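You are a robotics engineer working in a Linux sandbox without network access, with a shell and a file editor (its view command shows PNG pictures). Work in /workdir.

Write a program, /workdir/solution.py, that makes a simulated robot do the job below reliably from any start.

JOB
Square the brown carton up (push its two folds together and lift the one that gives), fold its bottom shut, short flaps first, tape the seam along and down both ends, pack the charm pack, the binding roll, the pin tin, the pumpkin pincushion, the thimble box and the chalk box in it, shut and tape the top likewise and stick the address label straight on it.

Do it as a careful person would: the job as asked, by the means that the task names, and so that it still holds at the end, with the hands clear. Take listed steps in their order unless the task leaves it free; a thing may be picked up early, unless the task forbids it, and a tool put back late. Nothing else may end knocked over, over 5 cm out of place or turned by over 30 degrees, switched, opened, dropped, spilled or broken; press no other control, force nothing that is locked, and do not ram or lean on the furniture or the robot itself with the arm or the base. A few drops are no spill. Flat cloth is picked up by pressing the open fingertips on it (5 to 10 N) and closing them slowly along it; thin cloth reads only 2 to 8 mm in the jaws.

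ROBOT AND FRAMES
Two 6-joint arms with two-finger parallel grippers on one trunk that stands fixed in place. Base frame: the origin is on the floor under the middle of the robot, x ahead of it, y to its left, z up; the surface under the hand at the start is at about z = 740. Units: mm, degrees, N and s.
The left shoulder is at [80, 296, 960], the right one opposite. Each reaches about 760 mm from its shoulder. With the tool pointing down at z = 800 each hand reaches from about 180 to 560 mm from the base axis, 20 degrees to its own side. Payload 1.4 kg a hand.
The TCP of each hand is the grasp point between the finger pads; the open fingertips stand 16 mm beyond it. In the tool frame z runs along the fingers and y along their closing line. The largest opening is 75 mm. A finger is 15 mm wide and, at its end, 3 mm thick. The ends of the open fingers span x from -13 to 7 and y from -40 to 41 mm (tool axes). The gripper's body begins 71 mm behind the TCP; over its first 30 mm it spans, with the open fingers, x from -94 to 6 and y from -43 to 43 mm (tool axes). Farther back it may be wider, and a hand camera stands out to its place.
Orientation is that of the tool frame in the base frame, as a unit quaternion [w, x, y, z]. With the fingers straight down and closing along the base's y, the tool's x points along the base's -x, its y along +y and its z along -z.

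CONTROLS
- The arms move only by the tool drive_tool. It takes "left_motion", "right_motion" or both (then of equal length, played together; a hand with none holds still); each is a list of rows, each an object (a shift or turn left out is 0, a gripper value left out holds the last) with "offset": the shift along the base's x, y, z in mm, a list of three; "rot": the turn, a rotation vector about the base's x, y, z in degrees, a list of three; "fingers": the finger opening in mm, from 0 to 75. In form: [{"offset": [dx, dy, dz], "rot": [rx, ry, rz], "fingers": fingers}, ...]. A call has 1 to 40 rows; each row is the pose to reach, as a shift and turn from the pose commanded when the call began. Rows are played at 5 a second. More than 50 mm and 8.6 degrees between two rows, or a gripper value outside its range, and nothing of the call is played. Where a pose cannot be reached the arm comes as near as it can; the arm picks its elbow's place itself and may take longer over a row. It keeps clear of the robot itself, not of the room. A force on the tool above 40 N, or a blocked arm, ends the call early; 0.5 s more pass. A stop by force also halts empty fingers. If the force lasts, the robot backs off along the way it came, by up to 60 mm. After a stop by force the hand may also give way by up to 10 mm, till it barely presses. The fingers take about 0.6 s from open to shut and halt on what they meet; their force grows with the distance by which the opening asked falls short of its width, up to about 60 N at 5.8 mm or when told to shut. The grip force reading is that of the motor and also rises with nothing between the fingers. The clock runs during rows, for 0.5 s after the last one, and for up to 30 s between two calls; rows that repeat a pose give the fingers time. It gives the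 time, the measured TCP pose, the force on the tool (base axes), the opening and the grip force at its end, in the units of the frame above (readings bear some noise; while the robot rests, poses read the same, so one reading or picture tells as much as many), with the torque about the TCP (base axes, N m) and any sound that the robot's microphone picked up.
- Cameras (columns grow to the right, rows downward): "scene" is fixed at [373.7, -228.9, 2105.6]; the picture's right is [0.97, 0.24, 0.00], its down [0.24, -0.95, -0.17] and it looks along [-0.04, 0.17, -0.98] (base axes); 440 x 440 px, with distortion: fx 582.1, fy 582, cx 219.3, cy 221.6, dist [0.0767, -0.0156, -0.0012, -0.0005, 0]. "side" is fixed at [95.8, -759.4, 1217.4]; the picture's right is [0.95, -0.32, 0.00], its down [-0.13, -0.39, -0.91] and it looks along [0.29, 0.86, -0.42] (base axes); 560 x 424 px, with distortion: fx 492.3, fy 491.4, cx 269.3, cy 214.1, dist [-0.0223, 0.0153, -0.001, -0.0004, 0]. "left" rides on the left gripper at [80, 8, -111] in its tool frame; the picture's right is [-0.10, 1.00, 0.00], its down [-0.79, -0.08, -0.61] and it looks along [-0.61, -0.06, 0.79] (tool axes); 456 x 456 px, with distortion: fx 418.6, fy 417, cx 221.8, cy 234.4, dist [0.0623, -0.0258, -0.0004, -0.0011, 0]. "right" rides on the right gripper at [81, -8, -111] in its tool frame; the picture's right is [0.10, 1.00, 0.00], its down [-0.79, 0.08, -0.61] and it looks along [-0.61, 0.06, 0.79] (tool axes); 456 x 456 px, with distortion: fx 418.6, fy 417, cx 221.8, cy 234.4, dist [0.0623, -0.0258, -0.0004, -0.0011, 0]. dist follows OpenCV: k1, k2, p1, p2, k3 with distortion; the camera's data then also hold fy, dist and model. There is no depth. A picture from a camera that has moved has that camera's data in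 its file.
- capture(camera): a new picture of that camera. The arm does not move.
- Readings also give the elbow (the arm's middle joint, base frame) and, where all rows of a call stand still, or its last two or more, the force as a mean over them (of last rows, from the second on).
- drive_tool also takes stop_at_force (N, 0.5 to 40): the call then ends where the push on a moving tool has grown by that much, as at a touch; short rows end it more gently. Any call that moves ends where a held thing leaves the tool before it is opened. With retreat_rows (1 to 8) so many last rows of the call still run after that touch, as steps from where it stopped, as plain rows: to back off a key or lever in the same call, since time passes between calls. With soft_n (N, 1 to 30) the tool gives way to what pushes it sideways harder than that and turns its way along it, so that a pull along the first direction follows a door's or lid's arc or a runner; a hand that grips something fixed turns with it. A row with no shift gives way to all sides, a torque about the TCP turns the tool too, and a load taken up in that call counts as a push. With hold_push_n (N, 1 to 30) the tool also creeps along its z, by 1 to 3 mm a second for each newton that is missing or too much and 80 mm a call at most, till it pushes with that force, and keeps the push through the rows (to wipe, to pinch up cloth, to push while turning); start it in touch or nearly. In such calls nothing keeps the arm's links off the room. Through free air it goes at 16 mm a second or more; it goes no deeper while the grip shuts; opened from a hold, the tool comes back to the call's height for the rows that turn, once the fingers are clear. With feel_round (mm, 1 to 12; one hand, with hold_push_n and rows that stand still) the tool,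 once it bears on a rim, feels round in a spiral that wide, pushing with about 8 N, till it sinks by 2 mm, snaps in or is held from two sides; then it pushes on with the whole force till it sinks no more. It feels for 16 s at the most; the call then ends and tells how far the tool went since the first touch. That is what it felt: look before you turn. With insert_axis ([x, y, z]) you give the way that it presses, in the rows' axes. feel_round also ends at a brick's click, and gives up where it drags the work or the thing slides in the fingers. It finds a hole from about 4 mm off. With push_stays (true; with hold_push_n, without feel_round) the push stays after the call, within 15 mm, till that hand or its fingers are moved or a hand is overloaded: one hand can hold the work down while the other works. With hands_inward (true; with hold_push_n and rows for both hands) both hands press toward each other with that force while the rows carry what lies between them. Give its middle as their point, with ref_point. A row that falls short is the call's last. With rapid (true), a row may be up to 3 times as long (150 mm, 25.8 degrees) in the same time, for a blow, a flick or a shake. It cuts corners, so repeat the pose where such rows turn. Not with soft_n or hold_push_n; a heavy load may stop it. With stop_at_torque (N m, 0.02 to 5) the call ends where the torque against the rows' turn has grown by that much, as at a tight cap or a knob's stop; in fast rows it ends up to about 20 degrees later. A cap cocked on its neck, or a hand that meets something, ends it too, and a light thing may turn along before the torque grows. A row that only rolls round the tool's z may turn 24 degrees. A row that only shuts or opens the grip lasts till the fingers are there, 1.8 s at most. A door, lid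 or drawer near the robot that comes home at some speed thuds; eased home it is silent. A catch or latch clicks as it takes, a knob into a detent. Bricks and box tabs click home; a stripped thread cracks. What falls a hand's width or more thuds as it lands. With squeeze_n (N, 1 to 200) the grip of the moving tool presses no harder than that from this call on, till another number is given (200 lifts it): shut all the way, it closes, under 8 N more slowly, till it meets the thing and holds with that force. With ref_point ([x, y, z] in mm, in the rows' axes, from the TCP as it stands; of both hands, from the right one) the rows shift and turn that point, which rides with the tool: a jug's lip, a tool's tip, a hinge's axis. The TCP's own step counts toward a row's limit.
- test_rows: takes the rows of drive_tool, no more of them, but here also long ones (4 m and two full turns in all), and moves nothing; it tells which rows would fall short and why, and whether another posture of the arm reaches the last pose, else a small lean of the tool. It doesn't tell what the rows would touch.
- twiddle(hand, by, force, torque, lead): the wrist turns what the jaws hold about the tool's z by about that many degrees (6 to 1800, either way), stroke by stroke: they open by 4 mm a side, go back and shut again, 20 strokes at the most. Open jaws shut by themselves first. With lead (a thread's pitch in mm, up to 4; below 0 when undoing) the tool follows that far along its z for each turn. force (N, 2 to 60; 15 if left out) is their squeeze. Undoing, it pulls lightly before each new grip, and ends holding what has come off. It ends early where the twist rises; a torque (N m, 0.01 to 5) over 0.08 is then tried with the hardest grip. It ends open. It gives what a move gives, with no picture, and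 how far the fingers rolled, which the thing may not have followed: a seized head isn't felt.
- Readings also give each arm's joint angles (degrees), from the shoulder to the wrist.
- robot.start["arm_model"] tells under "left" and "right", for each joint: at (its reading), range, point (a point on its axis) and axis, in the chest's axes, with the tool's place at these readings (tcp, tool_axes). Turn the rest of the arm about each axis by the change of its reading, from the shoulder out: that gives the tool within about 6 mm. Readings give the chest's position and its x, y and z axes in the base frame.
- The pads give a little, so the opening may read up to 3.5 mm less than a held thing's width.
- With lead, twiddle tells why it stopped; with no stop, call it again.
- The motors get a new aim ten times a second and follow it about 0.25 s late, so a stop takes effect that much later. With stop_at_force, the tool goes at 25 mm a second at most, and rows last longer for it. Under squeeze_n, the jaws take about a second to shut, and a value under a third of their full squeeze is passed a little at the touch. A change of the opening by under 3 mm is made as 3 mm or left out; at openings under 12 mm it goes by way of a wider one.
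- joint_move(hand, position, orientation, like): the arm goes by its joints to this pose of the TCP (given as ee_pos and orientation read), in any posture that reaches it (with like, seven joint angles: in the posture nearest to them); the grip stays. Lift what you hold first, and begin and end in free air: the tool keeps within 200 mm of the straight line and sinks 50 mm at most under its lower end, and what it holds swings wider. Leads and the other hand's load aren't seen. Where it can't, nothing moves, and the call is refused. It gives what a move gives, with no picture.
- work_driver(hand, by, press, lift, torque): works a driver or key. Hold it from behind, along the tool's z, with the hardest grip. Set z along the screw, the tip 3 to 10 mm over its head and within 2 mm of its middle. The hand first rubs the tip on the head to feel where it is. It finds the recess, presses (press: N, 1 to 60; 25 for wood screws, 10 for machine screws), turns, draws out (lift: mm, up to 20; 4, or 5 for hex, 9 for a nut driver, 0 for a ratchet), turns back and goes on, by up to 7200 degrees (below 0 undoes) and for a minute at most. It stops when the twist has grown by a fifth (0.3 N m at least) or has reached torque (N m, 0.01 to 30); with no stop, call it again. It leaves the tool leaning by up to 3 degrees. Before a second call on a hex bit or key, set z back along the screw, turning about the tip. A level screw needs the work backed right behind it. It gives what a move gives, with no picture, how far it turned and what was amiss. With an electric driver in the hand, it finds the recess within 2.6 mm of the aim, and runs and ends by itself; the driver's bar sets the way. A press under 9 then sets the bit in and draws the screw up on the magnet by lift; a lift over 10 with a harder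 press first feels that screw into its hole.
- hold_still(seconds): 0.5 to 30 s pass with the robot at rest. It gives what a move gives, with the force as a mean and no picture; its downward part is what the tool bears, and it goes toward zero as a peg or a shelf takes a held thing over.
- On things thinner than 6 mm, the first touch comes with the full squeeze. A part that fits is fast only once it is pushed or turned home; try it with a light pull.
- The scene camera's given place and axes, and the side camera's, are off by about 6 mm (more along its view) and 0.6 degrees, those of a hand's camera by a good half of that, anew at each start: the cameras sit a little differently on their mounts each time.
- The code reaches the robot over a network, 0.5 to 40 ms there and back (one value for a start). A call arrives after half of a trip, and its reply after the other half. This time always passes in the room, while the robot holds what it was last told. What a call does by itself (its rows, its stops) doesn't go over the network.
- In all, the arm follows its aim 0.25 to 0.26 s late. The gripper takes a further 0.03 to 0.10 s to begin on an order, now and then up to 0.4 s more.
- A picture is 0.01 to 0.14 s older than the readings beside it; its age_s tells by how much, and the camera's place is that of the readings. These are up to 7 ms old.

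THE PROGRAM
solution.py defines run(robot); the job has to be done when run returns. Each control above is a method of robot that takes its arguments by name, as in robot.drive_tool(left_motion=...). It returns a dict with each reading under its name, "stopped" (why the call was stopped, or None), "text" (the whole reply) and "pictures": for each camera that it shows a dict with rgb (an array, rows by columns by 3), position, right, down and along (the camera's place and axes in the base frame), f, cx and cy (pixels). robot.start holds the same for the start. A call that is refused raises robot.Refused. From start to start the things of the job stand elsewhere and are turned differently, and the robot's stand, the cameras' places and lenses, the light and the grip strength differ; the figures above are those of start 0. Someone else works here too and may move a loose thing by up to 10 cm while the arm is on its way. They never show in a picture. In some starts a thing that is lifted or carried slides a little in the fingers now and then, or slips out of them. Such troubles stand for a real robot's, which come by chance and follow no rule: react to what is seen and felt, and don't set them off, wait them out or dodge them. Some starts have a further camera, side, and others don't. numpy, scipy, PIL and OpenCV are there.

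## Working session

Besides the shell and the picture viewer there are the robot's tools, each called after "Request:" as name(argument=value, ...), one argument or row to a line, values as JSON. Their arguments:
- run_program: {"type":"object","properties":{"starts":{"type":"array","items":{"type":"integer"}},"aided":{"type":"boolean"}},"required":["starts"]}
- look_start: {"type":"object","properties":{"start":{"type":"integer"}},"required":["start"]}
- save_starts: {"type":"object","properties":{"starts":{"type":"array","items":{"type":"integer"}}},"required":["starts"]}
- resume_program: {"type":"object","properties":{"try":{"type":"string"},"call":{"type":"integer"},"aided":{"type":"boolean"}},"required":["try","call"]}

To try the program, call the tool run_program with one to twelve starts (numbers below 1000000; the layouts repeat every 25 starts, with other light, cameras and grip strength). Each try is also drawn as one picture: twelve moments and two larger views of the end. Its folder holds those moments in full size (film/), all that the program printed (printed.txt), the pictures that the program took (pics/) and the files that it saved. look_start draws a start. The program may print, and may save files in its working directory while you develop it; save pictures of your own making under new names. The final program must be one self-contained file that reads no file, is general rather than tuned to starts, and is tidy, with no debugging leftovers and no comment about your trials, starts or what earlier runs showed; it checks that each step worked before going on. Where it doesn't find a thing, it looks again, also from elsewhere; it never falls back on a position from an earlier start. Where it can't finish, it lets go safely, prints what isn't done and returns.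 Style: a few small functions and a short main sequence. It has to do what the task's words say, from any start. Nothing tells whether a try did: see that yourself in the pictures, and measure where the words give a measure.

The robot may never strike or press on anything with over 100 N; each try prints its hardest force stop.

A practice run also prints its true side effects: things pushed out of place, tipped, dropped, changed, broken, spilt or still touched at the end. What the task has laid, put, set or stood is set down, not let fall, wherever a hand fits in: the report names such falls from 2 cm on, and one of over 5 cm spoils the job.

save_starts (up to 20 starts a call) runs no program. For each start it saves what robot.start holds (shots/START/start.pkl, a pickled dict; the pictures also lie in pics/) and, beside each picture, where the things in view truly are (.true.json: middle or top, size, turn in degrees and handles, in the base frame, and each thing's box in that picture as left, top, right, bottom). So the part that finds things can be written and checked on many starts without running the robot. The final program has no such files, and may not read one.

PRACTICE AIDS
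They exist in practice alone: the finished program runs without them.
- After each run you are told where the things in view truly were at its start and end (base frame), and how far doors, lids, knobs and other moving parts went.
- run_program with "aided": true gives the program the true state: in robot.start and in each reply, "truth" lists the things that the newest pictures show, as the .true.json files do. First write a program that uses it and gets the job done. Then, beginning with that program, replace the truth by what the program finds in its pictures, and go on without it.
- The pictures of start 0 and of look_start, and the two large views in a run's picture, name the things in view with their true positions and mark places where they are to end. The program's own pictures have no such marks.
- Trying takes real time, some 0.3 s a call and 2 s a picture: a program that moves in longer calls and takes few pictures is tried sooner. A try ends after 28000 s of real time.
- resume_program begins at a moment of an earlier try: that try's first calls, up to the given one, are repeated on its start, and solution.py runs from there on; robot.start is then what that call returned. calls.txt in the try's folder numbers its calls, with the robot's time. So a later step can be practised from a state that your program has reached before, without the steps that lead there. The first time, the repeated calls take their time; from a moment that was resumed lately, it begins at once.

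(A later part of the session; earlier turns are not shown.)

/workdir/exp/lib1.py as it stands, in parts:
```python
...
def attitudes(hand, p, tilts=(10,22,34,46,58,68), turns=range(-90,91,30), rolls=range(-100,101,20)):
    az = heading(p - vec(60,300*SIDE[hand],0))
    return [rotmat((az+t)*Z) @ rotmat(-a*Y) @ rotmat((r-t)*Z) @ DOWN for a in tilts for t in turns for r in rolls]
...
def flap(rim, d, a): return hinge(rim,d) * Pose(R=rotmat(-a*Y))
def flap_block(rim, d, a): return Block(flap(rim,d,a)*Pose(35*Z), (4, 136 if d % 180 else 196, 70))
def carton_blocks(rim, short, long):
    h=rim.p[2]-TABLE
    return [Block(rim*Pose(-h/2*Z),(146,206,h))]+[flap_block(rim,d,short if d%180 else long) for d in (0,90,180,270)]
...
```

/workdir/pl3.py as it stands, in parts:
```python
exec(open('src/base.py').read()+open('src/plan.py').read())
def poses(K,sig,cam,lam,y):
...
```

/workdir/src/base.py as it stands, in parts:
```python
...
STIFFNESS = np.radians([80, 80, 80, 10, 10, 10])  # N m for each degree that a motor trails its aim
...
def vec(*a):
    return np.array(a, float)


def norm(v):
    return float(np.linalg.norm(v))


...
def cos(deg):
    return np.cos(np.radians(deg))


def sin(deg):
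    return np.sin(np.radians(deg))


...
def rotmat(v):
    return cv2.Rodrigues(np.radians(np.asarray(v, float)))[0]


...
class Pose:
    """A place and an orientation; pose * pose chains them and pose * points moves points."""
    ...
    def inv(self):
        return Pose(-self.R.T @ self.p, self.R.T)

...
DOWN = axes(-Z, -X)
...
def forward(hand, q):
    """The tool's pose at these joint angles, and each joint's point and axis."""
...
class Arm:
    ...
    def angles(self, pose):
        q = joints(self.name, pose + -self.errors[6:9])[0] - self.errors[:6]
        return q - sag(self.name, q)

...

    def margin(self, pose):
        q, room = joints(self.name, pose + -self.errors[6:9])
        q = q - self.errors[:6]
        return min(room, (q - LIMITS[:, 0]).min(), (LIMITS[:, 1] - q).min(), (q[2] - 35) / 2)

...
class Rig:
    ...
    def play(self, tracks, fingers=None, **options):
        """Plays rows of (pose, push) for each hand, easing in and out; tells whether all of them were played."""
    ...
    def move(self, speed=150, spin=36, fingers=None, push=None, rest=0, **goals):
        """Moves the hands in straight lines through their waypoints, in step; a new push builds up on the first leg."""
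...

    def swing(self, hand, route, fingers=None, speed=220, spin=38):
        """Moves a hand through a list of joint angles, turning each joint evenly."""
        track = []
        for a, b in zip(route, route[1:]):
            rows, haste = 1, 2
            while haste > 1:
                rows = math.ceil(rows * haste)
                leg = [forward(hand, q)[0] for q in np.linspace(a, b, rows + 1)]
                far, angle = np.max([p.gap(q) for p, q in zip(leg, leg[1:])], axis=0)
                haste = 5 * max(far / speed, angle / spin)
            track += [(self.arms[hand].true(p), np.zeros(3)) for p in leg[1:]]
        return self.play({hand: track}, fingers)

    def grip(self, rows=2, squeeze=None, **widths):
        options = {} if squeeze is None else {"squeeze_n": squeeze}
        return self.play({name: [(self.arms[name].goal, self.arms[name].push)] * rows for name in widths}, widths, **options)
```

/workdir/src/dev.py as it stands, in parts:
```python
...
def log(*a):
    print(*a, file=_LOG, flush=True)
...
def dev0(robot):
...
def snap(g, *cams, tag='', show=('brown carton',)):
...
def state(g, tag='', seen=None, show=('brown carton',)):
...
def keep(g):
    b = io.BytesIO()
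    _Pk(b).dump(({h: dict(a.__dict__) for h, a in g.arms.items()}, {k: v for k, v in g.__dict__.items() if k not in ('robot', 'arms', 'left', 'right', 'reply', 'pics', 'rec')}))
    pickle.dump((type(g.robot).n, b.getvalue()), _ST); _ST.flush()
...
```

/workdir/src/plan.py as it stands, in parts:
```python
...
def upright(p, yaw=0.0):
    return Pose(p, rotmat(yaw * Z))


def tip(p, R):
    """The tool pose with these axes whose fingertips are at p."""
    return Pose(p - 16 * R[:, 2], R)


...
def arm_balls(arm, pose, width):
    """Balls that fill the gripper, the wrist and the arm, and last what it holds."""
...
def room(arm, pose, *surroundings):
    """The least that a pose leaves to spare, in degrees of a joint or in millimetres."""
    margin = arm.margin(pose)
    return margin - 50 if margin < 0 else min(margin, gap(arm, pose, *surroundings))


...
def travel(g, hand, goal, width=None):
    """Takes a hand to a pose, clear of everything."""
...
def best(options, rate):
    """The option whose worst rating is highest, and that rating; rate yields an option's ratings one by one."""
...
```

View /workdir/v/a.png

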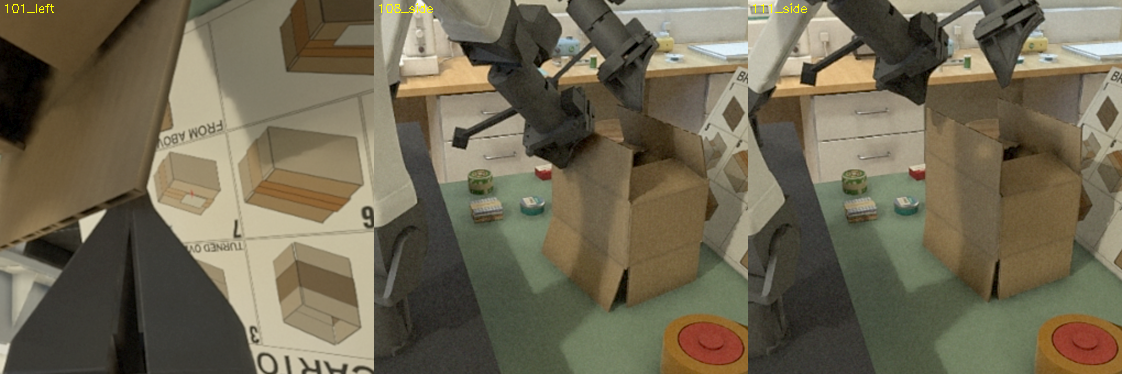

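```bash
cd /workdir
cat > exp/f6.py <<'E'
def run(robot):
    g = dev0(robot)
    rim=upright((403,-77,912),13)
    g.things['carton']=carton_blocks(rim,0,0)
    RR=rim.R@rotmat(-30*Y)@DOWN
    RL=rim.R@rotmat(-75*Z)@rotmat(-42*Y)@DOWN
    def left(a,r=45): return tip(flap(rim,90,a)*vec(4,0,r),RL)
    def right(a,r=48): return tip(flap(rim,270,a)*vec(3,-7,r)+38*rim.R[:,1],RR)
    def n(d,a,M,r): return -flap(rim,d,a).R[:,0]*min(a/15,1)*M/r
    log(g.left.margin(left(0)),g.right.margin(right(0)))
    travel(g,'left',left(-25)+30*Z,0); travel(g,'right',right(-25)+45*Z,75)
    g.move(left=[left(-20),left(0)],right=[right(-20),right(0)],speed=80); state(g,'a0')
    g.right.point=vec(0,-37,16)
    for a0,a1 in((0,20),(20,50),(50,80)):
        A=np.linspace(a0,a1,7)[1:]
        g.play(dict(left=[(left(a),n(90,a,260,45)) for a in A],right=[(right(a),n(270,a,260,48)) for a in A])); state(g,'a%d'%a1)
    g.move(left=left(98,36),push=dict(left=n(90,98,260,38))); state(g,'l98')
    g.move(right=right(80,62),push=dict(right=n(270,80,260,60)),speed=40); snap(g,'right',tag='slid')
    g.right.point=vec(0,0,16)
    g.move(right=right(92,63),push=dict(right=-8.5*Z),speed=40); state(g,'down')
    g.move(left=left(98,36)+rim.R@vec(0,50,70)); snap(g,'right','side',tag='held')
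    g.things['carton']=carton_blocks(rim,90,0)
    def spot(a): return flap(rim,0,a)*vec(5,65,50)
    o=arm_balls(g.right,g.right.pose,75)
    R,r=best(attitudes('left',spot(0)),lambda R:(room(g.left,tip(spot(a),R),0,[],[flap_block(rim,0,max(a,0))],o) for a in (-25,0,30,60)))
    log(r,R[:,2],R[:,0])
    travel(g,'left',tip(spot(-25),R)+20*Z,0); g.move(left=[tip(spot(-20),R),tip(spot(0),R)],speed=80); state(g,'far0')
    for a0,a1 in((0,15),(15,30),(30,45),(45,60)):
        g.play(dict(left=[(tip(spot(a),R),n(0,a,370,55)) for a in np.linspace(a0,a1,5)[1:]])); state(g,'a%d'%a1)
    snap(g,'side')
    keep(g)
E
./mk exp/lib1.py exp/f6.py @021:62
```

```text
runs/021_start0
```

Request:
resume_program(
  try="021_start0",
  call=62,
  aided=true,
)

```text
start 0: the program ran to its end; ended at 191 s after 20 calls; force stops 0; side effects: order carton back is still touched; order carton right bottom is still touched; order carton front bottom is still touched; picture: runs/029_start0/film.png
truly, at the start (base frame, mm): brown carton middle [348.0, -25.0, 742.0], turned -90.0 degrees; charm pack middle [253.0, 155.0, 752.0], turned -90.0 degrees; brown carton inside top [303.0, -25.0, 813.0], turned -90.0 degrees; binding roll middle [266.0, 282.0, 759.0], turned 173.0 degrees; pin tin middle [343.0, 155.0, 750.0], turned -90.0 degrees; pumpkin pincushion middle [458.0, 222.0, 756.0], turned -61.0 degrees; thimble box middle [541.0, 300.0, 756.0], turned -100.0 degrees; chalk box middle [433.0, 312.0, 750.0], turned -172.0 degrees; address label middle [531.0, 205.0, 815.0], turned -90.0 degrees; brown carton left bottom flap middle [266.0, 5.0, 748.0], turned to 0.0 degrees (shut 90.0, open 0.0); brown carton front bottom flap middle [262.0, -25.0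, 742.0], turned to 0.0 degrees (shut 90.0, open 0.0); brown carton left wall middle [348.0, 5.0, 748.0], turned to 2.0 degrees (shut 90.0, open 0.0); brown carton back bottom flap middle [262.0, -165.0, 751.0], turned to 0.0 degrees (shut 90.0, open 0.0); brown carton left top flap middle [430.0, 5.0, 748.0], turned to 0.0 degrees (shut 90.0, open 0.0); brown carton back wall middle [348.0, -165.0, 751.0], turned to 178.0 degrees (shut 90.0, open 0.0); brown carton front top flap middle [434.0, -25.0, 742.0], turned to 0.0 degrees (shut 90.0, open 0.0)
truly, at the end (base frame, mm): brown carton middle [304.0, -30.0, 861.0], turned -51.0 degrees; charm pack middle [253.0, 161.0, 752.0], turned -90.0 degrees; brown carton inside top [360.0, 15.0, 907.0], turned -51.0 degrees; binding roll middle [266.0, 282.0, 759.0], turned 173.0 degrees; pin tin middle [343.0, 155.0, 750.0], turned -90.0 degrees; pumpkin pincushion middle [458.0, 222.0, 756.0], turned -61.0 degrees; thimble box middle [541.0, 300.0, 756.0], turned -100.0 degrees; chalk box middle [433.0, 312.0, 750.0], turned -172.0 degrees; address label middle [531.0, 205.0, 815.0], turned -90.0 degrees; brown carton right bottom flap middle [437.0, -121.0, 944.0], turned to 1.9 degrees (shut 90.0, open 0.0); brown carton back bottom flap middle [444.0, -54.0, 948.0], turned to 0.5 degrees (shut 90.0, open 0.0); brown carton right wall middle [437.0, -122.0, 862.0], turned to 40.4 degrees (shut 90.0, open 0.0); brown carton back wall middle [445.0, -54.0, 862.0], turned to 139.6 degrees (shut 90.0, open 0.0); brown carton left bottom flap middle [312.0, 36.0, 944.0], turned to 2.1 degrees (shut 90.0, open 0.0); brown carton front bottom flap middle [304.0, -30.0, 948.0], turned to 0.3 degrees (shut 90.0, open 0.0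); brown carton left wall middle [312.0, 38.0, 862.0], turned to 40.4 degrees (shut 90.0, open 0.0)
truly, parts that move: brown carton left bottom flap turns from 90 (shut) to 0 (open) degrees: 0 at the start, 0 to 13.7 on the way, 2.1 at the end; brown carton front bottom flap turns from 90 (shut) to 0 (open) degrees: 0 at the start, -11.1 to 0.3 on the way, 0.3 at the end; brown carton left wall turns from 90 (shut) to 0 (open) degrees: 2 at the start, 2 to 85 on the way, 40.4 at the end; brown carton back bottom flap turns from 90 (shut) to 0 (open) degrees: 0 at the start, -12.9 to 1.1 on the way, 0.5 at the end; brown carton left top flap turns from 90 (shut) to 0 (open) degrees: 0 at the start, 0 to 1.3 on the way, 1.3 at the end; brown carton back wall turns from 90 (shut) to 0 (open) degrees: 178 at the start, 95 to 178 on the way, 139.6 at the end; brown carton front top flap turns from 90 (shut) to 0 (open) degrees: 0 at the start, 0 to 0 on the way, 0 at the end; brown carton right bottom flap turns from 90 (shut) to 0 (open) degrees: -0 at the start, -0 to 8.6 on the way, 1.9 at the end
```

```bash
cd /workdir && ./lg; ./crop '*' 56 24 400 400 .8 4 0
```

```text
runs/029_start0/
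39.052504966278384 33.234377081498714
#65 a0 l [374 37 965] e[0 2 0] F[0 1 0] w0 | r [402 -146 969] e[-1 -1 -1] F[-2 -4 -1] w75 LW=84 RW=84
#66 a20 l [377 10 967] e[-1 -9 3] F[-1 4 1] w0 | r [398 -116 969] e[-2 12 1] F[0 -4 1] w75 carton[294 -66 861] y-55 t90 BB=-3 BW=129 FB=-3 LB=8 LW=50 RB=8 RW=50
#67 a50 l [382 -3 958] e[0 -3 6] F[-2 4 6] w0 | r [384 -103 945] e[-10 5 -10] F[-3 -5 0] w75 carton[302 -41 861] y-54 t90 BB=-8 BW=143 FB=-5 LW=36 RB=4 RW=36
#68 a80 l [385 -8 946] e[0 4 15] F[0 5 13] w0 | r [381 -99 932] e[-11 -3 -2] F[-2 -1 7] w75 carton[306 -36 861] y-54 t90 BB=-12 BW=146 FB=-8 LB=11 LW=33 RB=3 RW=33
#69 l98 l [386 -7 944] e[2 -2 25] F[-3 4 16] w0 | r [381 -99 932] e[-11 -2 -2] F[0 -2 6] w75 
#71 slid l [386 -6 941] e[2 -2 22] F[-3 3 14] w0 | r [385 -91 932] e[-3 -9 -4] F[0 -4 4] w75 carton[311 -26 861] y-53 t90 BW=150 FB=-10 LB=13 LW=29 RB=4 RW=29
#72 down l [386 -6 940] e[3 -2 21] F[-2 3 14] w0 | r [387 -92 932] e[-1 -11 9] F[2 -4 17] w75 carton[312 -25 861] y-53 t90 FB=-11 RB=3
#75 held l [373 47 984] e[0 2 -5] F[0 1 -1] w0 | r [392 -87 934] e[4 -7 12] F[0 -2 14] w75 carton[308 -27 861] y-53 t89 BW=136 FB=-1 LB=3 LW=43 RW=43
14.375671548134061 [-0.1 -0.9 -0.4] [-1.   0.   0.2]
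#77 far0 l [465 19 965] e[1 1 -3] F[5 0 -1] w0 | r [394 -85 935] e[6 -5 12] F[1 -2 15] w75 carton[308 -27 861] y-53 t90 BW=118 LB=2 RT=-1 RW=61
#78 a15 l [430 10 961] e[-21 -5 -7] F[4 1 -1] w0 | r [395 -85 935] e[6 -5 12] F[2 -3 16] w75 carton[307 -28 861] y-53 t90 BW=135 LW=45 RW=45
#79 a30 l [423 13 947] e[-16 0 -16] F[3 1 -1] w0 | r [394 -85 935] e[6 -5 12] F[0 -2 16] w75 BW=137 LW=42 RW=42
#80 a45 l [417 13 931] e[-12 3 -26] F[4 1 0] w0 | r [394 -86 935] e[6 -5 12] F[0 -3 14] w75 carton[305 -29 861] y-52 t90 BW=138 LW=41 RW=41
#81 a60 l [413 14 915] e[-7 6 -33] F[3 2 0] w0 | r [394 -86 934] e[6 -6 12] F[1 -2 16] w75 carton[304 -30 861] y-51 t90 BW=139 LW=40 RW=40
#82  l [413 14 915] e[-7 6 -33] F[3 2 0] w0 | r [394 -86 934] e[6 -6 12] F[1 -2 16] w75 
```

View /workdir/v/a.png

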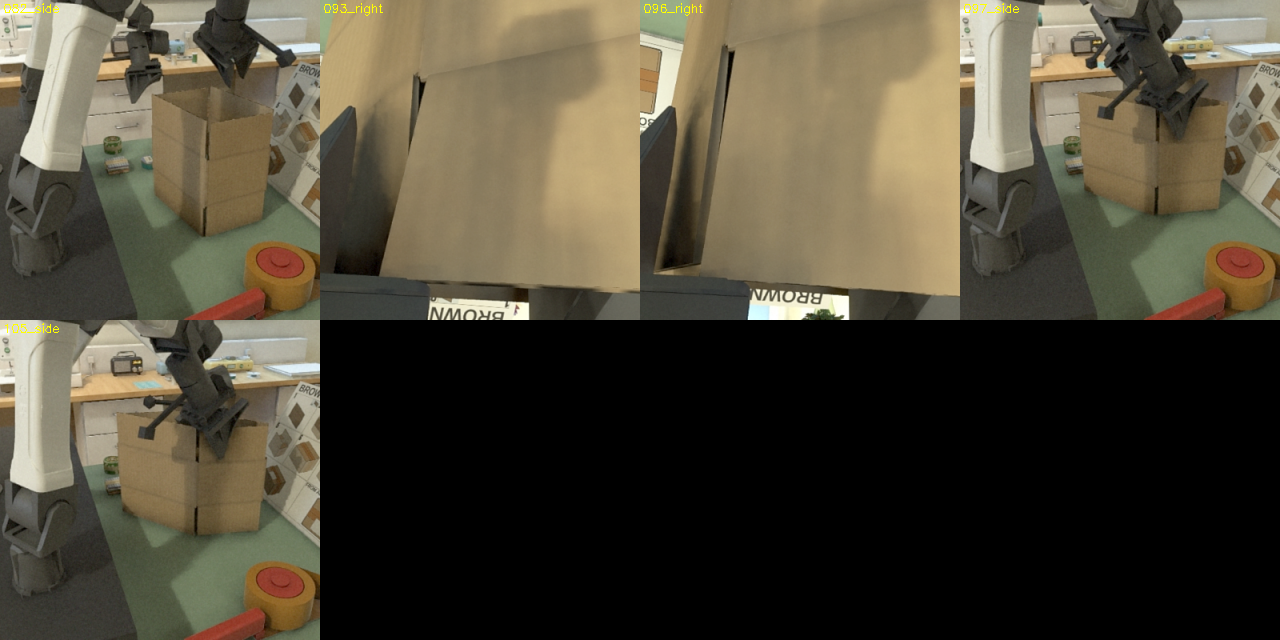

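```bash
cd /workdir
python - <<'E'
s=open('exp/f6.py').read()
a=s.index("    log(g.left.margin"); b=s.index("    g.right.point=vec(0,-37")
s=s[:a]+'''    def held(a): return flap(rim,270,a)*(flap(rim,270,0).inv()*tip(flap(rim,270,0)*vec(0,-3,48),RR))
    log([g.right.margin(held(a)) for a in (0,30,55)])
    travel(g,'right',held(0)+45*Z,40); g.move(right=held(0)); g.grip(right=0,squeeze=25); state(g,'gripped')
    for a0,a1 in((0,20),(20,40),(40,55)):
        g.play(dict(right=[(held(a),-3*Z) for a in np.linspace(a0,a1,5)[1:]])); state(g,'g%d'%a1)
    g.move(right=held(25)); g.grip(right=75); state(g,'let go')
    g.move(right=right(15),speed=80)
    travel(g,'left',left(-25)+30*Z,0)
    g.move(left=[left(-20),left(0)],speed=80); state(g,'a0')
'''+s[b:]
s=s.replace("(right(a),n(270,a,260,48))","(right(max(a,25)),n(270,a,260,48))")
open('exp/f6.py','w').write(s)
E
./mk exp/lib1.py exp/f6.py @021:62
```

```text
runs/021_start0
```

Request:
resume_program(
  try="021_start0",
  call=62,
  aided=true,
)

```text
start 0: the program ran to its end; ended at 205 s after 28 calls; force stops 0; side effects: order carton right is still touched; order carton back is still touched; picture: runs/030_start0/film.png
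truly, at the start (base frame, mm): brown carton middle [348.0, -25.0, 742.0], turned -90.0 degrees; charm pack middle [253.0, 155.0, 752.0], turned -90.0 degrees; brown carton inside top [303.0, -25.0, 813.0], turned -90.0 degrees; binding roll middle [266.0, 282.0, 759.0], turned 173.0 degrees; pin tin middle [343.0, 155.0, 750.0], turned -90.0 degrees; pumpkin pincushion middle [458.0, 222.0, 756.0], turned -61.0 degrees; thimble box middle [541.0, 300.0, 756.0], turned -100.0 degrees; chalk box middle [433.0, 312.0, 750.0], turned -172.0 degrees; address label middle [531.0, 205.0, 815.0], turned -90.0 degrees; brown carton left bottom flap middle [266.0, 5.0, 748.0], turned to 0.0 degrees (shut 90.0, open 0.0); brown carton front bottom flap middle [262.0, -25.0, 742.0], turned to 0.0 degrees (shut 90.0, open 0.0); brown carton left wall middle [348.0, 5.0, 748.0], turned to 2.0 degrees (shut 90.0, open 0.0); brown carton back bottom flap middle [262.0, -165.0, 751.0], turned to 0.0 degrees (shut 90.0, open 0.0); brown carton left top flap middle [430.0, 5.0, 748.0], turned to 0.0 degrees (shut 90.0, open 0.0); brown carton back wall middle [348.0, -165.0, 751.0], turned to 178.0 degrees (shut 90.0, open 0.0); brown carton front top flap middle [434.0, -25.0, 742.0], turned to 0.0 degrees (shut 90.0, open 0.0)
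truly, at the end (base frame, mm): brown carton middle [282.0, -83.0, 861.0], turned -53.0 degrees; charm pack middle [253.0, 161.0, 752.0], turned -90.0 degrees; binding roll middle [266.0, 282.0, 759.0], turned 173.0 degrees; pin tin middle [343.0, 155.0, 750.0], turned -90.0 degrees; pumpkin pincushion middle [458.0, 222.0, 756.0], turned -61.0 degrees; thimble box middle [541.0, 300.0, 756.0], turned -100.0 degrees; chalk box middle [433.0, 312.0, 750.0], turned -172.0 degrees; brown carton right bottom flap middle [399.0, -114.0, 938.0], turned to 32.3 degrees (shut 90.0, open 0.0); brown carton back bottom flap middle [412.0, -16.0, 948.0], turned to -3.8 degrees (shut 90.0, open 0.0); brown carton back wall middle [410.0, -17.0, 861.0], turned to 100.7 degrees (shut 90.0, open 0.0); brown carton right wall middle [408.0, -131.0, 861.0], turned to 79.3 degrees (shut 90.0, open 0.0); brown carton front bottom flap middle [282.0, -83.0, 948.0], turned to -0.5 degrees (shut 90.0, open 0.0); brown carton left bottom flap middle [285.0, 29.0, 944.0], turned to 2.9 degrees (shut 90.0, open 0.0); brown carton left wall middle [285.0, 31.0, 861.0], turned to 79.3 degrees (shut 90.0, open 0.0); brown carton back top flap middle [410.0, -17.0, 775.0], turned to 0.1 degrees (shut 90.0, open 0.0); brown carton right top flap middle [408.0, -131.0, 779.0], turned to 0.0 degrees (shut 90.0, open 0.0)
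truly, parts that move: brown carton left bottom flap turns from 90 (shut) to 0 (open) degrees: 0 at the start, 0 to 15.2 on the way, 2.9 at the end; brown carton front bottom flap turns from 90 (shut) to 0 (open) degrees: 0 at the start, -0.5 to 0 on the way, -0.5 at the end; brown carton left wall turns from 90 (shut) to 0 (open) degrees: 2 at the start, 2 to 85 on the way, 79.3 at the end; brown carton back bottom flap turns from 90 (shut) to 0 (open) degrees: 0 at the start, -14.4 to 0.3 on the way, -3.8 at the end; brown carton left top flap turns from 90 (shut) to 0 (open) degrees: 0 at the start, 0 to 1.3 on the way, 1.3 at the end; brown carton back wall turns from 90 (shut) to 0 (open) degrees: 178 at the start, 94.1 to 178 on the way, 100.7 at the end; brown carton front top flap turns from 90 (shut) to 0 (open) degrees: 0 at the start, 0 to 1.5 on the way, 1.5 at the end; brown carton right bottom flap turns from 90 (shut) to 0 (open) degrees: -0 at the start, -0.3 to 57.2 on the way, 32.3 at the end
```

```bash
cd /workdir && ./lg; ./crop '*' 56 24 400 400 .8 4 0
```

```text
runs/030_start0/
[np.float64(33.580195404031194), np.float64(30.27484591991727), np.float64(24.015891128296346)]
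#65 gripped l [325 260 907] e[0 0 1] F[0 0 0] w0 | r [416 -177 969] e[1 1 -1] F[-1 0 0] w3 carton[324 -93 861] y-72 t90 BW=94
#66 g20 l [325 260 907] e[0 0 1] F[0 -1 0] w0 | r [411 -156 967] e[1 2 0] F[0 -2 2] w3 carton[324 -90 861] y-73 t90 BW=95 LW=84 RB=18 RW=84
#67 g40 l [325 260 907] e[0 0 1] F[0 0 -1] w0 | r [407 -137 957] e[1 2 1] F[0 -1 4] w3 carton[324 -88 861] y-73 t90 RB=37
#68 g55 l [325 260 907] e[0 0 1] F[0 0 0] w0 | r [406 -126 946] e[2 2 2] F[0 -2 5] w3 carton[324 -87 861] y-73 t90 BB=-2 RB=53
#70 let go l [325 260 907] e[0 0 1] F[0 0 0] w0 | r [411 -150 964] e[2 2 0] F[0 2 -1] w75 carton[324 -88 861] y-73 t90 BB=-1 RB=24
#73 a0 l [373 38 963] e[-1 3 -2] F[-3 2 -1] w0 | r [400 -132 966] e[-1 1 -3] F[1 1 0] w75 carton[325 -93 861] y-73 t90
#74 a20 l [379 21 963] e[1 2 -1] F[-2 5 2] w0 | r [396 -120 965] e[-3 5 -2] F[0 -4 4] w75 carton[322 -91 861] y-73 t90 BB=-4 BW=100 LB=15 LW=79 RB=34 RW=79
#75 a50 l [374 26 930] e[-8 26 -22] F[0 7 3] w0 | r [395 -116 959] e[1 -8 4] F[0 -6 7] w75 carton[320 -92 861] y-72 t90 BB=-8 BW=102 LB=10 LW=77 RB=42 RW=77
#76 a80 l [379 28 919] e[-6 39 -13] F[-2 9 11] w0 | r [401 -110 952] e[9 -14 19] F[-4 -7 12] w75 carton[326 -91 861] y-72 t90 BB=-11 LB=14 RB=50
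#77 l98 l [379 29 917] e[-4 34 -2] F[-2 7 16] w0 | r [402 -109 952] e[10 -13 19] F[-1 -4 13] w75 carton[327 -91 861] y-72 t90 LB=12 RB=51
#79 slid l [379 29 917] e[-4 34 -2] F[-3 8 15] w0 | r [403 -108 950] e[14 -25 15] F[0 -6 9] w75 carton[328 -91 861] y-72 t90
#80 down l [381 30 917] e[-2 34 -2] F[-2 7 13] w0 | r [404 -106 946] e[16 -26 24] F[-1 -3 18] w75 carton[330 -90 861] y-72 t90 BB=-14 RB=55
#83 held l [371 43 985] e[-1 -1 -3] F[-2 2 -2] w0 | r [404 -106 946] e[16 -26 24] F[-2 -3 16] w75 BT=9 LB=3 LW=78 RW=78
14.375671548134061 [-0.1 -0.9 -0.4] [-1.   0.   0.2]
#85 far0 l [472 22 963] e[8 4 -5] F[5 0 -1] w0 | r [405 -105 945] e[16 -25 22] F[-2 -3 18] w75 carton[331 -91 861] y-72 t90 BW=101 RB=57
#86 a15 l [431 8 960] e[-20 -7 -8] F[2 0 0] w0 | r [390 -97 923] e[1 -17 1] F[1 -1 11] w75 carton[292 -76 861] y-59 t90 BW=94 LB=2 RB=32 RW=85
#87 a30 l [422 11 946] e[-18 -1 -17] F[3 1 0] w0 | r [390 -97 924] e[2 -17 1] F[0 -1 11] w75 carton[287 -79 861] y-56 t90 BB=-1 BW=97 RW=82
#88 a45 l [414 12 930] e[-14 2 -27] F[6 0 -2] w0 | r [390 -97 924] e[2 -17 1] F[0 -1 11] w75 carton[284 -82 861] y-54 t90 BB=-3 BW=99 LW=80 RW=80
#89 a60 l [410 13 917] e[-9 5 -31] F[1 0 0] w0 | r [390 -97 924] e[2 -17 1] F[0 -1 12] w75 carton[282 -83 861] y-53 t90 BW=100 LW=79 RW=79
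#90  l [410 13 917] e[-9 5 -31] F[1 0 0] w0 | r [390 -97 924] e[2 -17 1] F[0 -1 12] w75 
```

View /workdir/v/a.png

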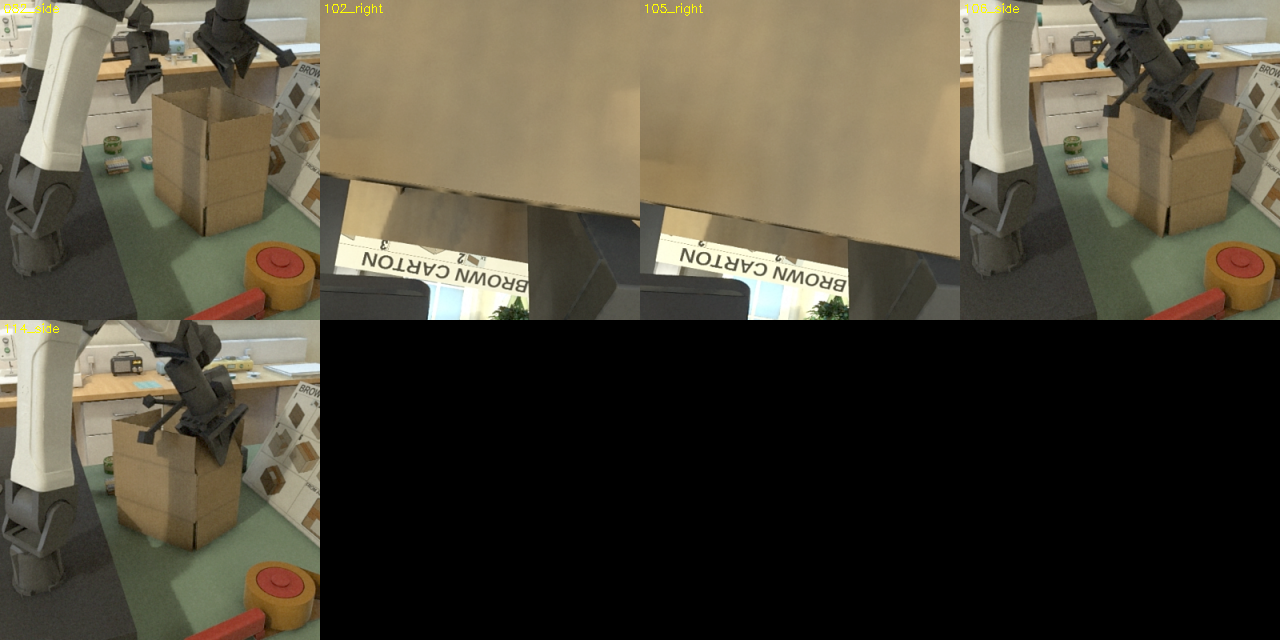

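```bash
cd /workdir && python - <<'E'
s=open('src/base.py').read()
s=s.replace('''    def margin(self, pose):''','''    def lacking(self):
        """The further force that would take the working point to its goal."""
        tool, P, A = forward(self.name, self.angles(self.goal))
        J = np.cross(A, tool * self.point - P)
        give = J.T @ (np.radians(1 / STIFFNESS)[:, None] * J) / 1000
        return np.linalg.solve(give + 0.3 * np.eye(3), self.lag)

    @property
    def lag(self):
        return self.goal * self.point - self.pose * self.point

    def margin(self, pose):''')
s=s.replace('''    def swing(''','''    def lead(self, limit=15, tries=3, near=4, **ways):
        """Leads the hands through waypoints, pushing as hard as it takes up to a limit; tells the last lag in mm."""
        arms = [self.arms[name] for name in ways]
        for poses in zip(*ways.values()):
            for _ in range(tries):
                push = {arm.name: arm.push + arm.lacking() for arm in arms}
                push = {name: f * min(1, limit / (norm(f) + 0.01)) for name, f in push.items()}
                self.move(speed=60, push=push, **dict(zip(ways, poses)))
                lag = max(norm(arm.lag) for arm in arms)
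                if lag < near:
                    break
        return lag

    def swing(''')
open('src/base.py','w').write(s)
E
cat >> exp/lib1.py <<'E'
def true_rim(g, z=912):
    snap(g,'side',tag='look')
    t=g.T['brown carton']; a=g.T['brown carton right wall']['now']; y=t['yaw']
    return upright(vec(*t['centre'][:2],z)+71.5*vec(cos(y+a),sin(y+a),0),y+90)
E
cat > exp/f6.py <<'E'
def run(robot):
    g = dev0(robot)
    rim=true_rim(g); log(rim.p)
    g.things['carton']=carton_blocks(rim,0,0)
    RR=rim.R@rotmat(-30*Y)@DOWN
    RL=rim.R@rotmat(-80*Z)@rotmat(-42*Y)@DOWN
    def left(a,r=48): return tip(flap(rim,90,a)*vec(4,0,r),RL)
    def right(a,r=48): return tip(flap(rim,270,a)*vec(3,-5,r)+38*rim.R[:,1],RR)
    travel(g,'left',left(-25)+30*Z,0); travel(g,'right',right(-25)+45*Z,75)
    g.move(left=[left(-20),left(0)],right=[right(-20),right(0)],speed=80); state(g,'a0')
    g.right.point=vec(0,-37,16)
    for a in(15,30,45,62,80):
        g.lead(left=[left(a)],right=[right(a)]); state(g,'a%d'%a)
    g.lead(left=[left(98,38)]); state(g,'l98')
    g.lead(right=[right(80,62)],near=2); state(g,'slid')
    g.right.point=vec(0,0,16)
    g.lead(right=[right(92,63)],near=2); state(g,'down')
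    g.move(left=left(98,36)+rim.R@vec(0,50,70)); g.lead(right=[right(92,63)],near=2); snap(g,'side',tag='held')
    g.things['carton']=carton_blocks(rim,90,0)
    def spot(a): return flap(rim,0,a)*vec(5,65,50)
    o=arm_balls(g.right,g.right.pose,75)
    R,r=best(attitudes('left',spot(0)),lambda R:(room(g.left,tip(spot(a),R),0,[],[flap_block(rim,0,max(a,0))],o) for a in (-25,0,30,60)))
    log(r,R[:,2],R[:,0])
    travel(g,'left',tip(spot(-25),R)+20*Z,0); g.move(left=[tip(spot(-20),R),tip(spot(0),R)],speed=80); state(g,'far0')
    for a in(15,30,45,60):
        g.lead(left=[tip(spot(a),R)]); state(g,'a%d'%a)
    snap(g,'side')
    keep(g)
E
./mk exp/lib1.py exp/f6.py @021:62
```

```text
runs/021_start0
```

Request:
resume_program(
  try="021_start0",
  call=62,
  aided=true,
)

```text
start 0: the program ran to its end; ended at 214 s after 43 calls; force stops 0; side effects: order carton back bottom is still touched; order carton front bottom is still touched; picture: runs/031_start0/film.png
truly, at the start (base frame, mm): brown carton middle [348.0, -25.0, 742.0], turned -90.0 degrees; charm pack middle [253.0, 155.0, 752.0], turned -90.0 degrees; brown carton inside top [303.0, -25.0, 813.0], turned -90.0 degrees; binding roll middle [266.0, 282.0, 759.0], turned 173.0 degrees; pin tin middle [343.0, 155.0, 750.0], turned -90.0 degrees; pumpkin pincushion middle [458.0, 222.0, 756.0], turned -61.0 degrees; thimble box middle [541.0, 300.0, 756.0], turned -100.0 degrees; chalk box middle [433.0, 312.0, 750.0], turned -172.0 degrees; address label middle [531.0, 205.0, 815.0], turned -90.0 degrees; brown carton left bottom flap middle [266.0, 5.0, 748.0], turned to 0.0 degrees (shut 90.0, open 0.0); brown carton front bottom flap middle [262.0, -25.0, 742.0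], turned to 0.0 degrees (shut 90.0, open 0.0); brown carton left wall middle [348.0, 5.0, 748.0], turned to 2.0 degrees (shut 90.0, open 0.0); brown carton back bottom flap middle [262.0, -165.0, 751.0], turned to 0.0 degrees (shut 90.0, open 0.0); brown carton left top flap middle [430.0, 5.0, 748.0], turned to 0.0 degrees (shut 90.0, open 0.0); brown carton back wall middle [348.0, -165.0, 751.0], turned to 178.0 degrees (shut 90.0, open 0.0); brown carton front top flap middle [434.0, -25.0, 742.0], turned to 0.0 degrees (shut 90.0, open 0.0)
truly, at the end (base frame, mm): brown carton middle [376.0, -53.0, 861.0], turned -19.0 degrees; charm pack middle [253.0, 161.0, 752.0], turned -90.0 degrees; binding roll middle [266.0, 282.0, 759.0], turned 173.0 degrees; pin tin middle [343.0, 155.0, 750.0], turned -90.0 degrees; pumpkin pincushion middle [458.0, 222.0, 756.0], turned -61.0 degrees; thimble box middle [541.0, 300.0, 756.0], turned -100.0 degrees; chalk box middle [433.0, 312.0, 750.0], turned -172.0 degrees; brown carton front bottom flap middle [376.0, -53.0, 948.0], turned to -1.4 degrees (shut 90.0, open 0.0); brown carton back bottom flap middle [421.0, 52.0, 931.0], turned to 57.5 degrees (shut 90.0, open 0.0); brown carton right bottom flap middle [501.0, -20.0, 944.0], turned to -1.5 degrees (shut 90.0, open 0.0); brown carton left bottom flap middle [308.0, 47.0, 944.0], turned to 1.4 degrees (shut 90.0, open 0.0); brown carton back wall middle [431.0, 80.0, 861.0], turned to 93.7 degrees (shut 90.0, open 0.0); brown carton right wall middle [500.0, -19.0, 861.0], turned to 86.3 degrees (shut 90.0, open 0.0); brown carton left wall middle [307.0, 47.0, 861.0], turned to 86.3 degrees (shut 90.0, open 0.0); brown carton front top flap middle [376.0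, -52.0, 775.0], turned to 0.4 degrees (shut 90.0, open 0.0); brown carton right top flap middle [500.0, -20.0, 779.0], turned to -0.1 degrees (shut 90.0, open 0.0)
truly, parts that move: brown carton left bottom flap turns from 90 (shut) to 0 (open) degrees: 0 at the start, 0 to 8.6 on the way, 1.4 at the end; brown carton front bottom flap turns from 90 (shut) to 0 (open) degrees: 0 at the start, -6 to 1.5 on the way, -1.4 at the end; brown carton left wall turns from 90 (shut) to 0 (open) degrees: 2 at the start, 2 to 87.2 on the way, 86.3 at the end; brown carton back bottom flap turns from 90 (shut) to 0 (open) degrees: 0 at the start, -3.5 to 98.3 on the way, 57.5 at the end; brown carton left top flap turns from 90 (shut) to 0 (open) degrees: 0 at the start, 0 to 1.3 on the way, 1.3 at the end; brown carton back wall turns from 90 (shut) to 0 (open) degrees: 178 at the start, 92.8 to 178 on the way, 93.7 at the end; brown carton front top flap turns from 90 (shut) to 0 (open) degrees: 0 at the start, -0.2 to 0.4 on the way, 0.4 at the end; brown carton right bottom flap turns from 90 (shut) to 0 (open) degrees: -0 at the start, -2.6 to 8.8 on the way, -1.5 at the end
```

```bash
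cd /workdir && ./lg; ./crop '*side' 150 40 300 300 1.2 4 1
```

```text
runs/031_start0/
#63 look l [325 260 906] e[0 0 0] F[0 0 0] w0 | r [469 -60 1024] e[-1 -1 1] F[-1 0 0] w35 
[402.8 -78.  912. ]
#66 a0 l [377 37 968] e[2 3 0] F[3 -2 1] w0 | r [404 -147 970] e[-1 -1 0] F[-2 -4 -1] w75 carton[332 -89 861] y-77 t90
#69 a15 l [376 17 967] e[-2 -4 0] F[0 2 0] w0 | r [400 -126 970] e[-2 8 1] F[-2 -4 -2] w75 carton[294 -83 862] y-55 t90 BB=-1 BW=122 LB=4 LW=57 RB=6 RW=57
#71 a30 l [379 11 962] e[-1 1 -1] F[-1 2 -1] w0 | r [401 -121 967] e[2 0 2] F[-3 -4 0] w75 carton[296 -66 861] y-55 t90 BB=-2 BW=133 LB=2 LW=46 RW=46
#72 a45 l [385 2 957] e[2 2 0] F[-2 4 -1] w0 | r [398 -114 957] e[1 -3 -1] F[-2 -4 0] w75 carton[307 -49 861] y-54 t90 BB=-1 BW=144 LW=35 RB=4 RW=35
#75 a62 l [388 -13 949] e[3 -4 3] F[-1 4 2] w0 | r [393 -100 946] e[-2 2 -1] F[0 -1 1] w75 carton[322 -55 861] y-44 t90 BW=154 LW=25 RB=2 RW=25
#78 a80 l [387 -14 929] e[1 1 -4] F[0 5 2] w0 | r [393 -102 929] e[-1 -5 -4] F[1 -4 0] w75 carton[329 -83 861] y-31 t90 BB=-3 BW=149 FB=-1 LB=3 LW=30 RW=30
#81 l98 l [377 -4 912] e[-7 3 -7] F[-2 3 2] w0 | r [392 -98 929] e[-2 -2 -4] F[0 -4 -1] w75 carton[330 -84 862] y-29 t90 BB=-1 BW=148 LB=2 LW=31 RW=31
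#84 slid l [380 0 912] e[-5 7 -7] F[-5 8 3] w0 | r [392 -94 931] e[1 -11 -5] F[2 -10 -5] w74 carton[331 -83 863] y-29 t91
  #85 drive_tool None ['right hand out of reach, approached as far as the arm can: row 3 (row 3: the arm would meet the other arm; short by 7.0 mm and 1.0 degrees)']
#85 down l [380 1 913] e[-4 8 -6] F[-4 9 4] w0 | r [393 -91 930] e[0 0 0] F[6 -11 -2] w74 carton[332 -80 863] y-29 t91
#90 held l [369 47 982] e[-4 4 -6] F[-1 0 0] w0 | r [391 -78 929] e[1 3 7] F[-2 1 4] w75 carton[341 -34 870] y-10 t75 BW=136 LW=43 RW=43
12.110764587647584 [-0.1 -0.8 -0.5] [-1.   0.2 -0.1]
#92 far0 l [470 14 986] e[6 -1 15] F[4 0 3] w0 | r [390 -79 926] e[-1 2 3] F[-1 0 1] w75 carton[362 -70 861] y-22 t90 BB=2 BW=116 FB=-1 LW=64 RW=64
#95 a15 l [453 10 981] e[2 -3 11] F[0 0 9] w0 | r [390 -80 926] e[-1 1 3] F[0 0 2] w75 carton[357 -76 861] y-24 t90 BB=7 BW=110 LW=70 RW=70
#98 a30 l [440 6 977] e[2 -4 11] F[5 -2 17] w0 | r [390 -80 926] e[-1 1 3] F[-1 0 2] w75 carton[356 -77 861] y-24 t90 BB=15 BW=106 LW=73 RB=-1 RW=73
#101 a45 l [444 11 942] e[16 3 -17] F[-5 0 0] w0 | r [395 -74 927] e[5 7 4] F[1 0 1] w75 carton[381 -47 861] y-21 t88 BB=73 BW=93 FB=-3 RB=-2 RW=86
#103 a60 l [419 5 953] e[0 0 3] F[1 -1 0] w0 | r [392 -76 925] e[2 5 3] F[0 2 2] w75 carton[376 -53 861] y-19 t90 BB=57 FB=-1 LW=86 RB=-1
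#104  l [419 5 953] e[0 0 3] F[1 -1 0] w0 | r [392 -76 925] e[2 5 3] F[0 2 2] w75 
```

View /workdir/v/a.png

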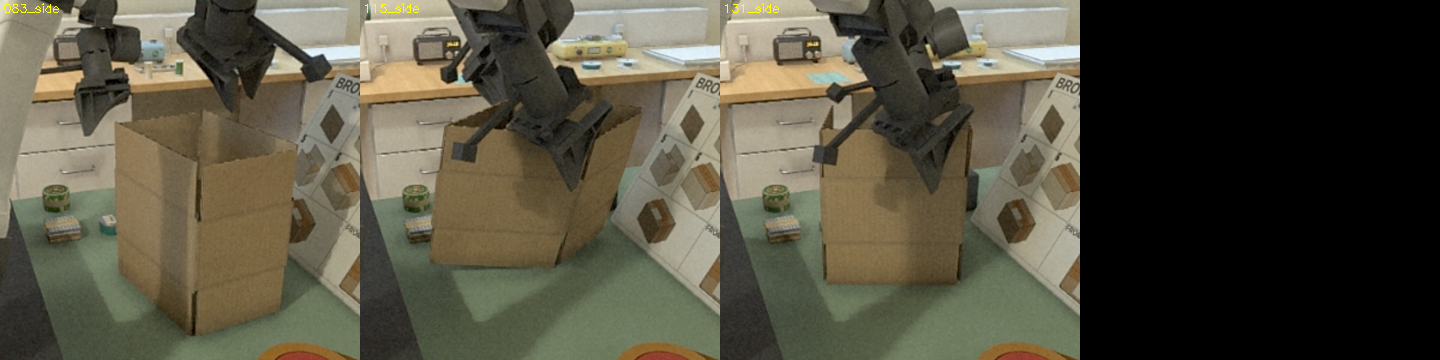

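```bash
cd /workdir && python - <<'E'
s=open('exp/f6.py').read()
s=s.replace('''    RR=rim.R''','''    for d in (90,270):
        sh=g.T['brown carton right wall']['now']-90
        H=rim*Pose((0,101*sin(d),-4))*upright((0,0,0),d+sh)
        G=H.inv()*tip(H.p+48*Z-3*rim.R[:,0],rotmat(sh*Z)@rim.R@rotmat(-30*Y)@DOWN)
        def held(a): return H*Pose(R=rotmat(-a*Y))*G
        log([g.right.margin(held(a)) for a in (0,30,58)])
        travel(g,'right',held(0)+45*Z,40); g.move(right=held(0)); g.grip(right=0,squeeze=25); state(g,'gripped')
        g.play(dict(right=[(held(a),-3*Z) for a in np.linspace(0,60,12)])); state(g,'g60')
        g.play(dict(right=[(held(a),-1*Z) for a in np.linspace(55,26,6)])); g.grip(right=30); state(g,'let go')
        g.move(right=held(26)*Pose(-45*Z),speed=80)
    rim=true_rim(g); log(rim.p)
    g.things['carton']=carton_blocks(rim,26,0)
    RR=rim.R''',1)
s=s.replace("left(-25)+30*Z","left(-5)+30*Z").replace("right(-25)+45*Z","right(0)+45*Z").replace("left=[left(-20),left(0)],right=[right(-20),right(0)]","left=[left(0),left(25)],right=[right(0),right(25)]").replace("in(15,30,45,62,80)","in(42,60,80)")
open('exp/f6.py','w').write(s)
E
./mk exp/lib1.py exp/f6.py @021:62
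```

```text
runs/021_start0
```

Request:
resume_program(
  try="021_start0",
  call=62,
  aided=true,
)

```text
start 0: the program ran to its end; ended at 239 s after 54 calls; force stops 0; side effects: order carton left bottom is still touched; order carton back bottom is still touched; order carton right bottom is still touched; picture: runs/032_start0/film.png
truly, at the start (base frame, mm): brown carton middle [348.0, -25.0, 742.0], turned -90.0 degrees; charm pack middle [253.0, 155.0, 752.0], turned -90.0 degrees; brown carton inside top [303.0, -25.0, 813.0], turned -90.0 degrees; binding roll middle [266.0, 282.0, 759.0], turned 173.0 degrees; pin tin middle [343.0, 155.0, 750.0], turned -90.0 degrees; pumpkin pincushion middle [458.0, 222.0, 756.0], turned -61.0 degrees; thimble box middle [541.0, 300.0, 756.0], turned -100.0 degrees; chalk box middle [433.0, 312.0, 750.0], turned -172.0 degrees; address label middle [531.0, 205.0, 815.0], turned -90.0 degrees; brown carton left bottom flap middle [266.0, 5.0, 748.0], turned to 0.0 degrees (shut 90.0, open 0.0); brown carton front bottom flap middle [262.0, -25.0, 742.0], turned to 0.0 degrees (shut 90.0, open 0.0); brown carton left wall middle [348.0, 5.0, 748.0], turned to 2.0 degrees (shut 90.0, open 0.0); brown carton back bottom flap middle [262.0, -165.0, 751.0], turned to 0.0 degrees (shut 90.0, open 0.0); brown carton left top flap middle [430.0, 5.0, 748.0], turned to 0.0 degrees (shut 90.0, open 0.0); brown carton back wall middle [348.0, -165.0, 751.0], turned to 178.0 degrees (shut 90.0, open 0.0); brown carton front top flap middle [434.0, -25.0, 742.0], turned to 0.0 degrees (shut 90.0, open 0.0)
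truly, at the end (base frame, mm): brown carton middle [310.0, -127.0, 861.0], turned -65.0 degrees; charm pack middle [253.0, 161.0, 752.0], turned -90.0 degrees; binding roll middle [266.0, 282.0, 759.0], turned 173.0 degrees; pin tin middle [343.0, 155.0, 750.0], turned -90.0 degrees; pumpkin pincushion middle [458.0, 222.0, 756.0], turned -61.0 degrees; thimble box middle [541.0, 300.0, 756.0], turned -100.0 degrees; chalk box middle [433.0, 312.0, 750.0], turned -172.0 degrees; address label middle [531.0, 205.0, 815.0], turned -90.0 degrees; brown carton left bottom flap middle [346.0, -38.0, 896.0], turned to 110.2 degrees (shut 90.0, open 0.0); brown carton back bottom flap middle [440.0, -72.0, 948.0], turned to 3.6 degrees (shut 90.0, open 0.0); brown carton right bottom flap middle [405.0, -160.0, 916.0], turned to 76.6 degrees (shut 90.0, open 0.0); brown carton back wall middle [442.0, -71.0, 861.0], turned to 92.1 degrees (shut 90.0, open 0.0); brown carton front bottom flap middle [309.0, -128.0, 948.0], turned to -1.5 degrees (shut 90.0, open 0.0); brown carton left wall middle [333.0, -7.0, 861.0], turned to 87.9 degrees (shut 90.0, open 0.0); brown carton right wall middle [419.0, -192.0, 861.0], turned to 87.9 degrees (shut 90.0, open 0.0); brown carton back top flap middle [442.0, -71.0, 775.0], turned to -0.2 degrees (shut 90.0, open 0.0)
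truly, parts that move: brown carton left bottom flap turns from 90 (shut) to 0 (open) degrees: 0 at the start, 0 to 110.3 on the way, 110.2 at the end; brown carton front bottom flap turns from 90 (shut) to 0 (open) degrees: 0 at the start, -2.7 to 0 on the way, -1.5 at the end; brown carton left wall turns from 90 (shut) to 0 (open) degrees: 2 at the start, 2 to 89.8 on the way, 87.9 at the end; brown carton back bottom flap turns from 90 (shut) to 0 (open) degrees: 0 at the start, -3.5 to 5.2 on the way, 3.6 at the end; brown carton left top flap turns from 90 (shut) to 0 (open) degrees: 0 at the start, 0 to 1.3 on the way, 1.3 at the end; brown carton back wall turns from 90 (shut) to 0 (open) degrees: 178 at the start, 90.2 to 178 on the way, 92.1 at the end; brown carton front top flap turns from 90 (shut) to 0 (open) degrees: 0 at the start, 0 to 3.5 on the way, 2.3 at the end; brown carton right bottom flap turns from 90 (shut) to 0 (open) degrees: -0 at the start, -0 to 99.9 on the way, 76.6 at the end
```

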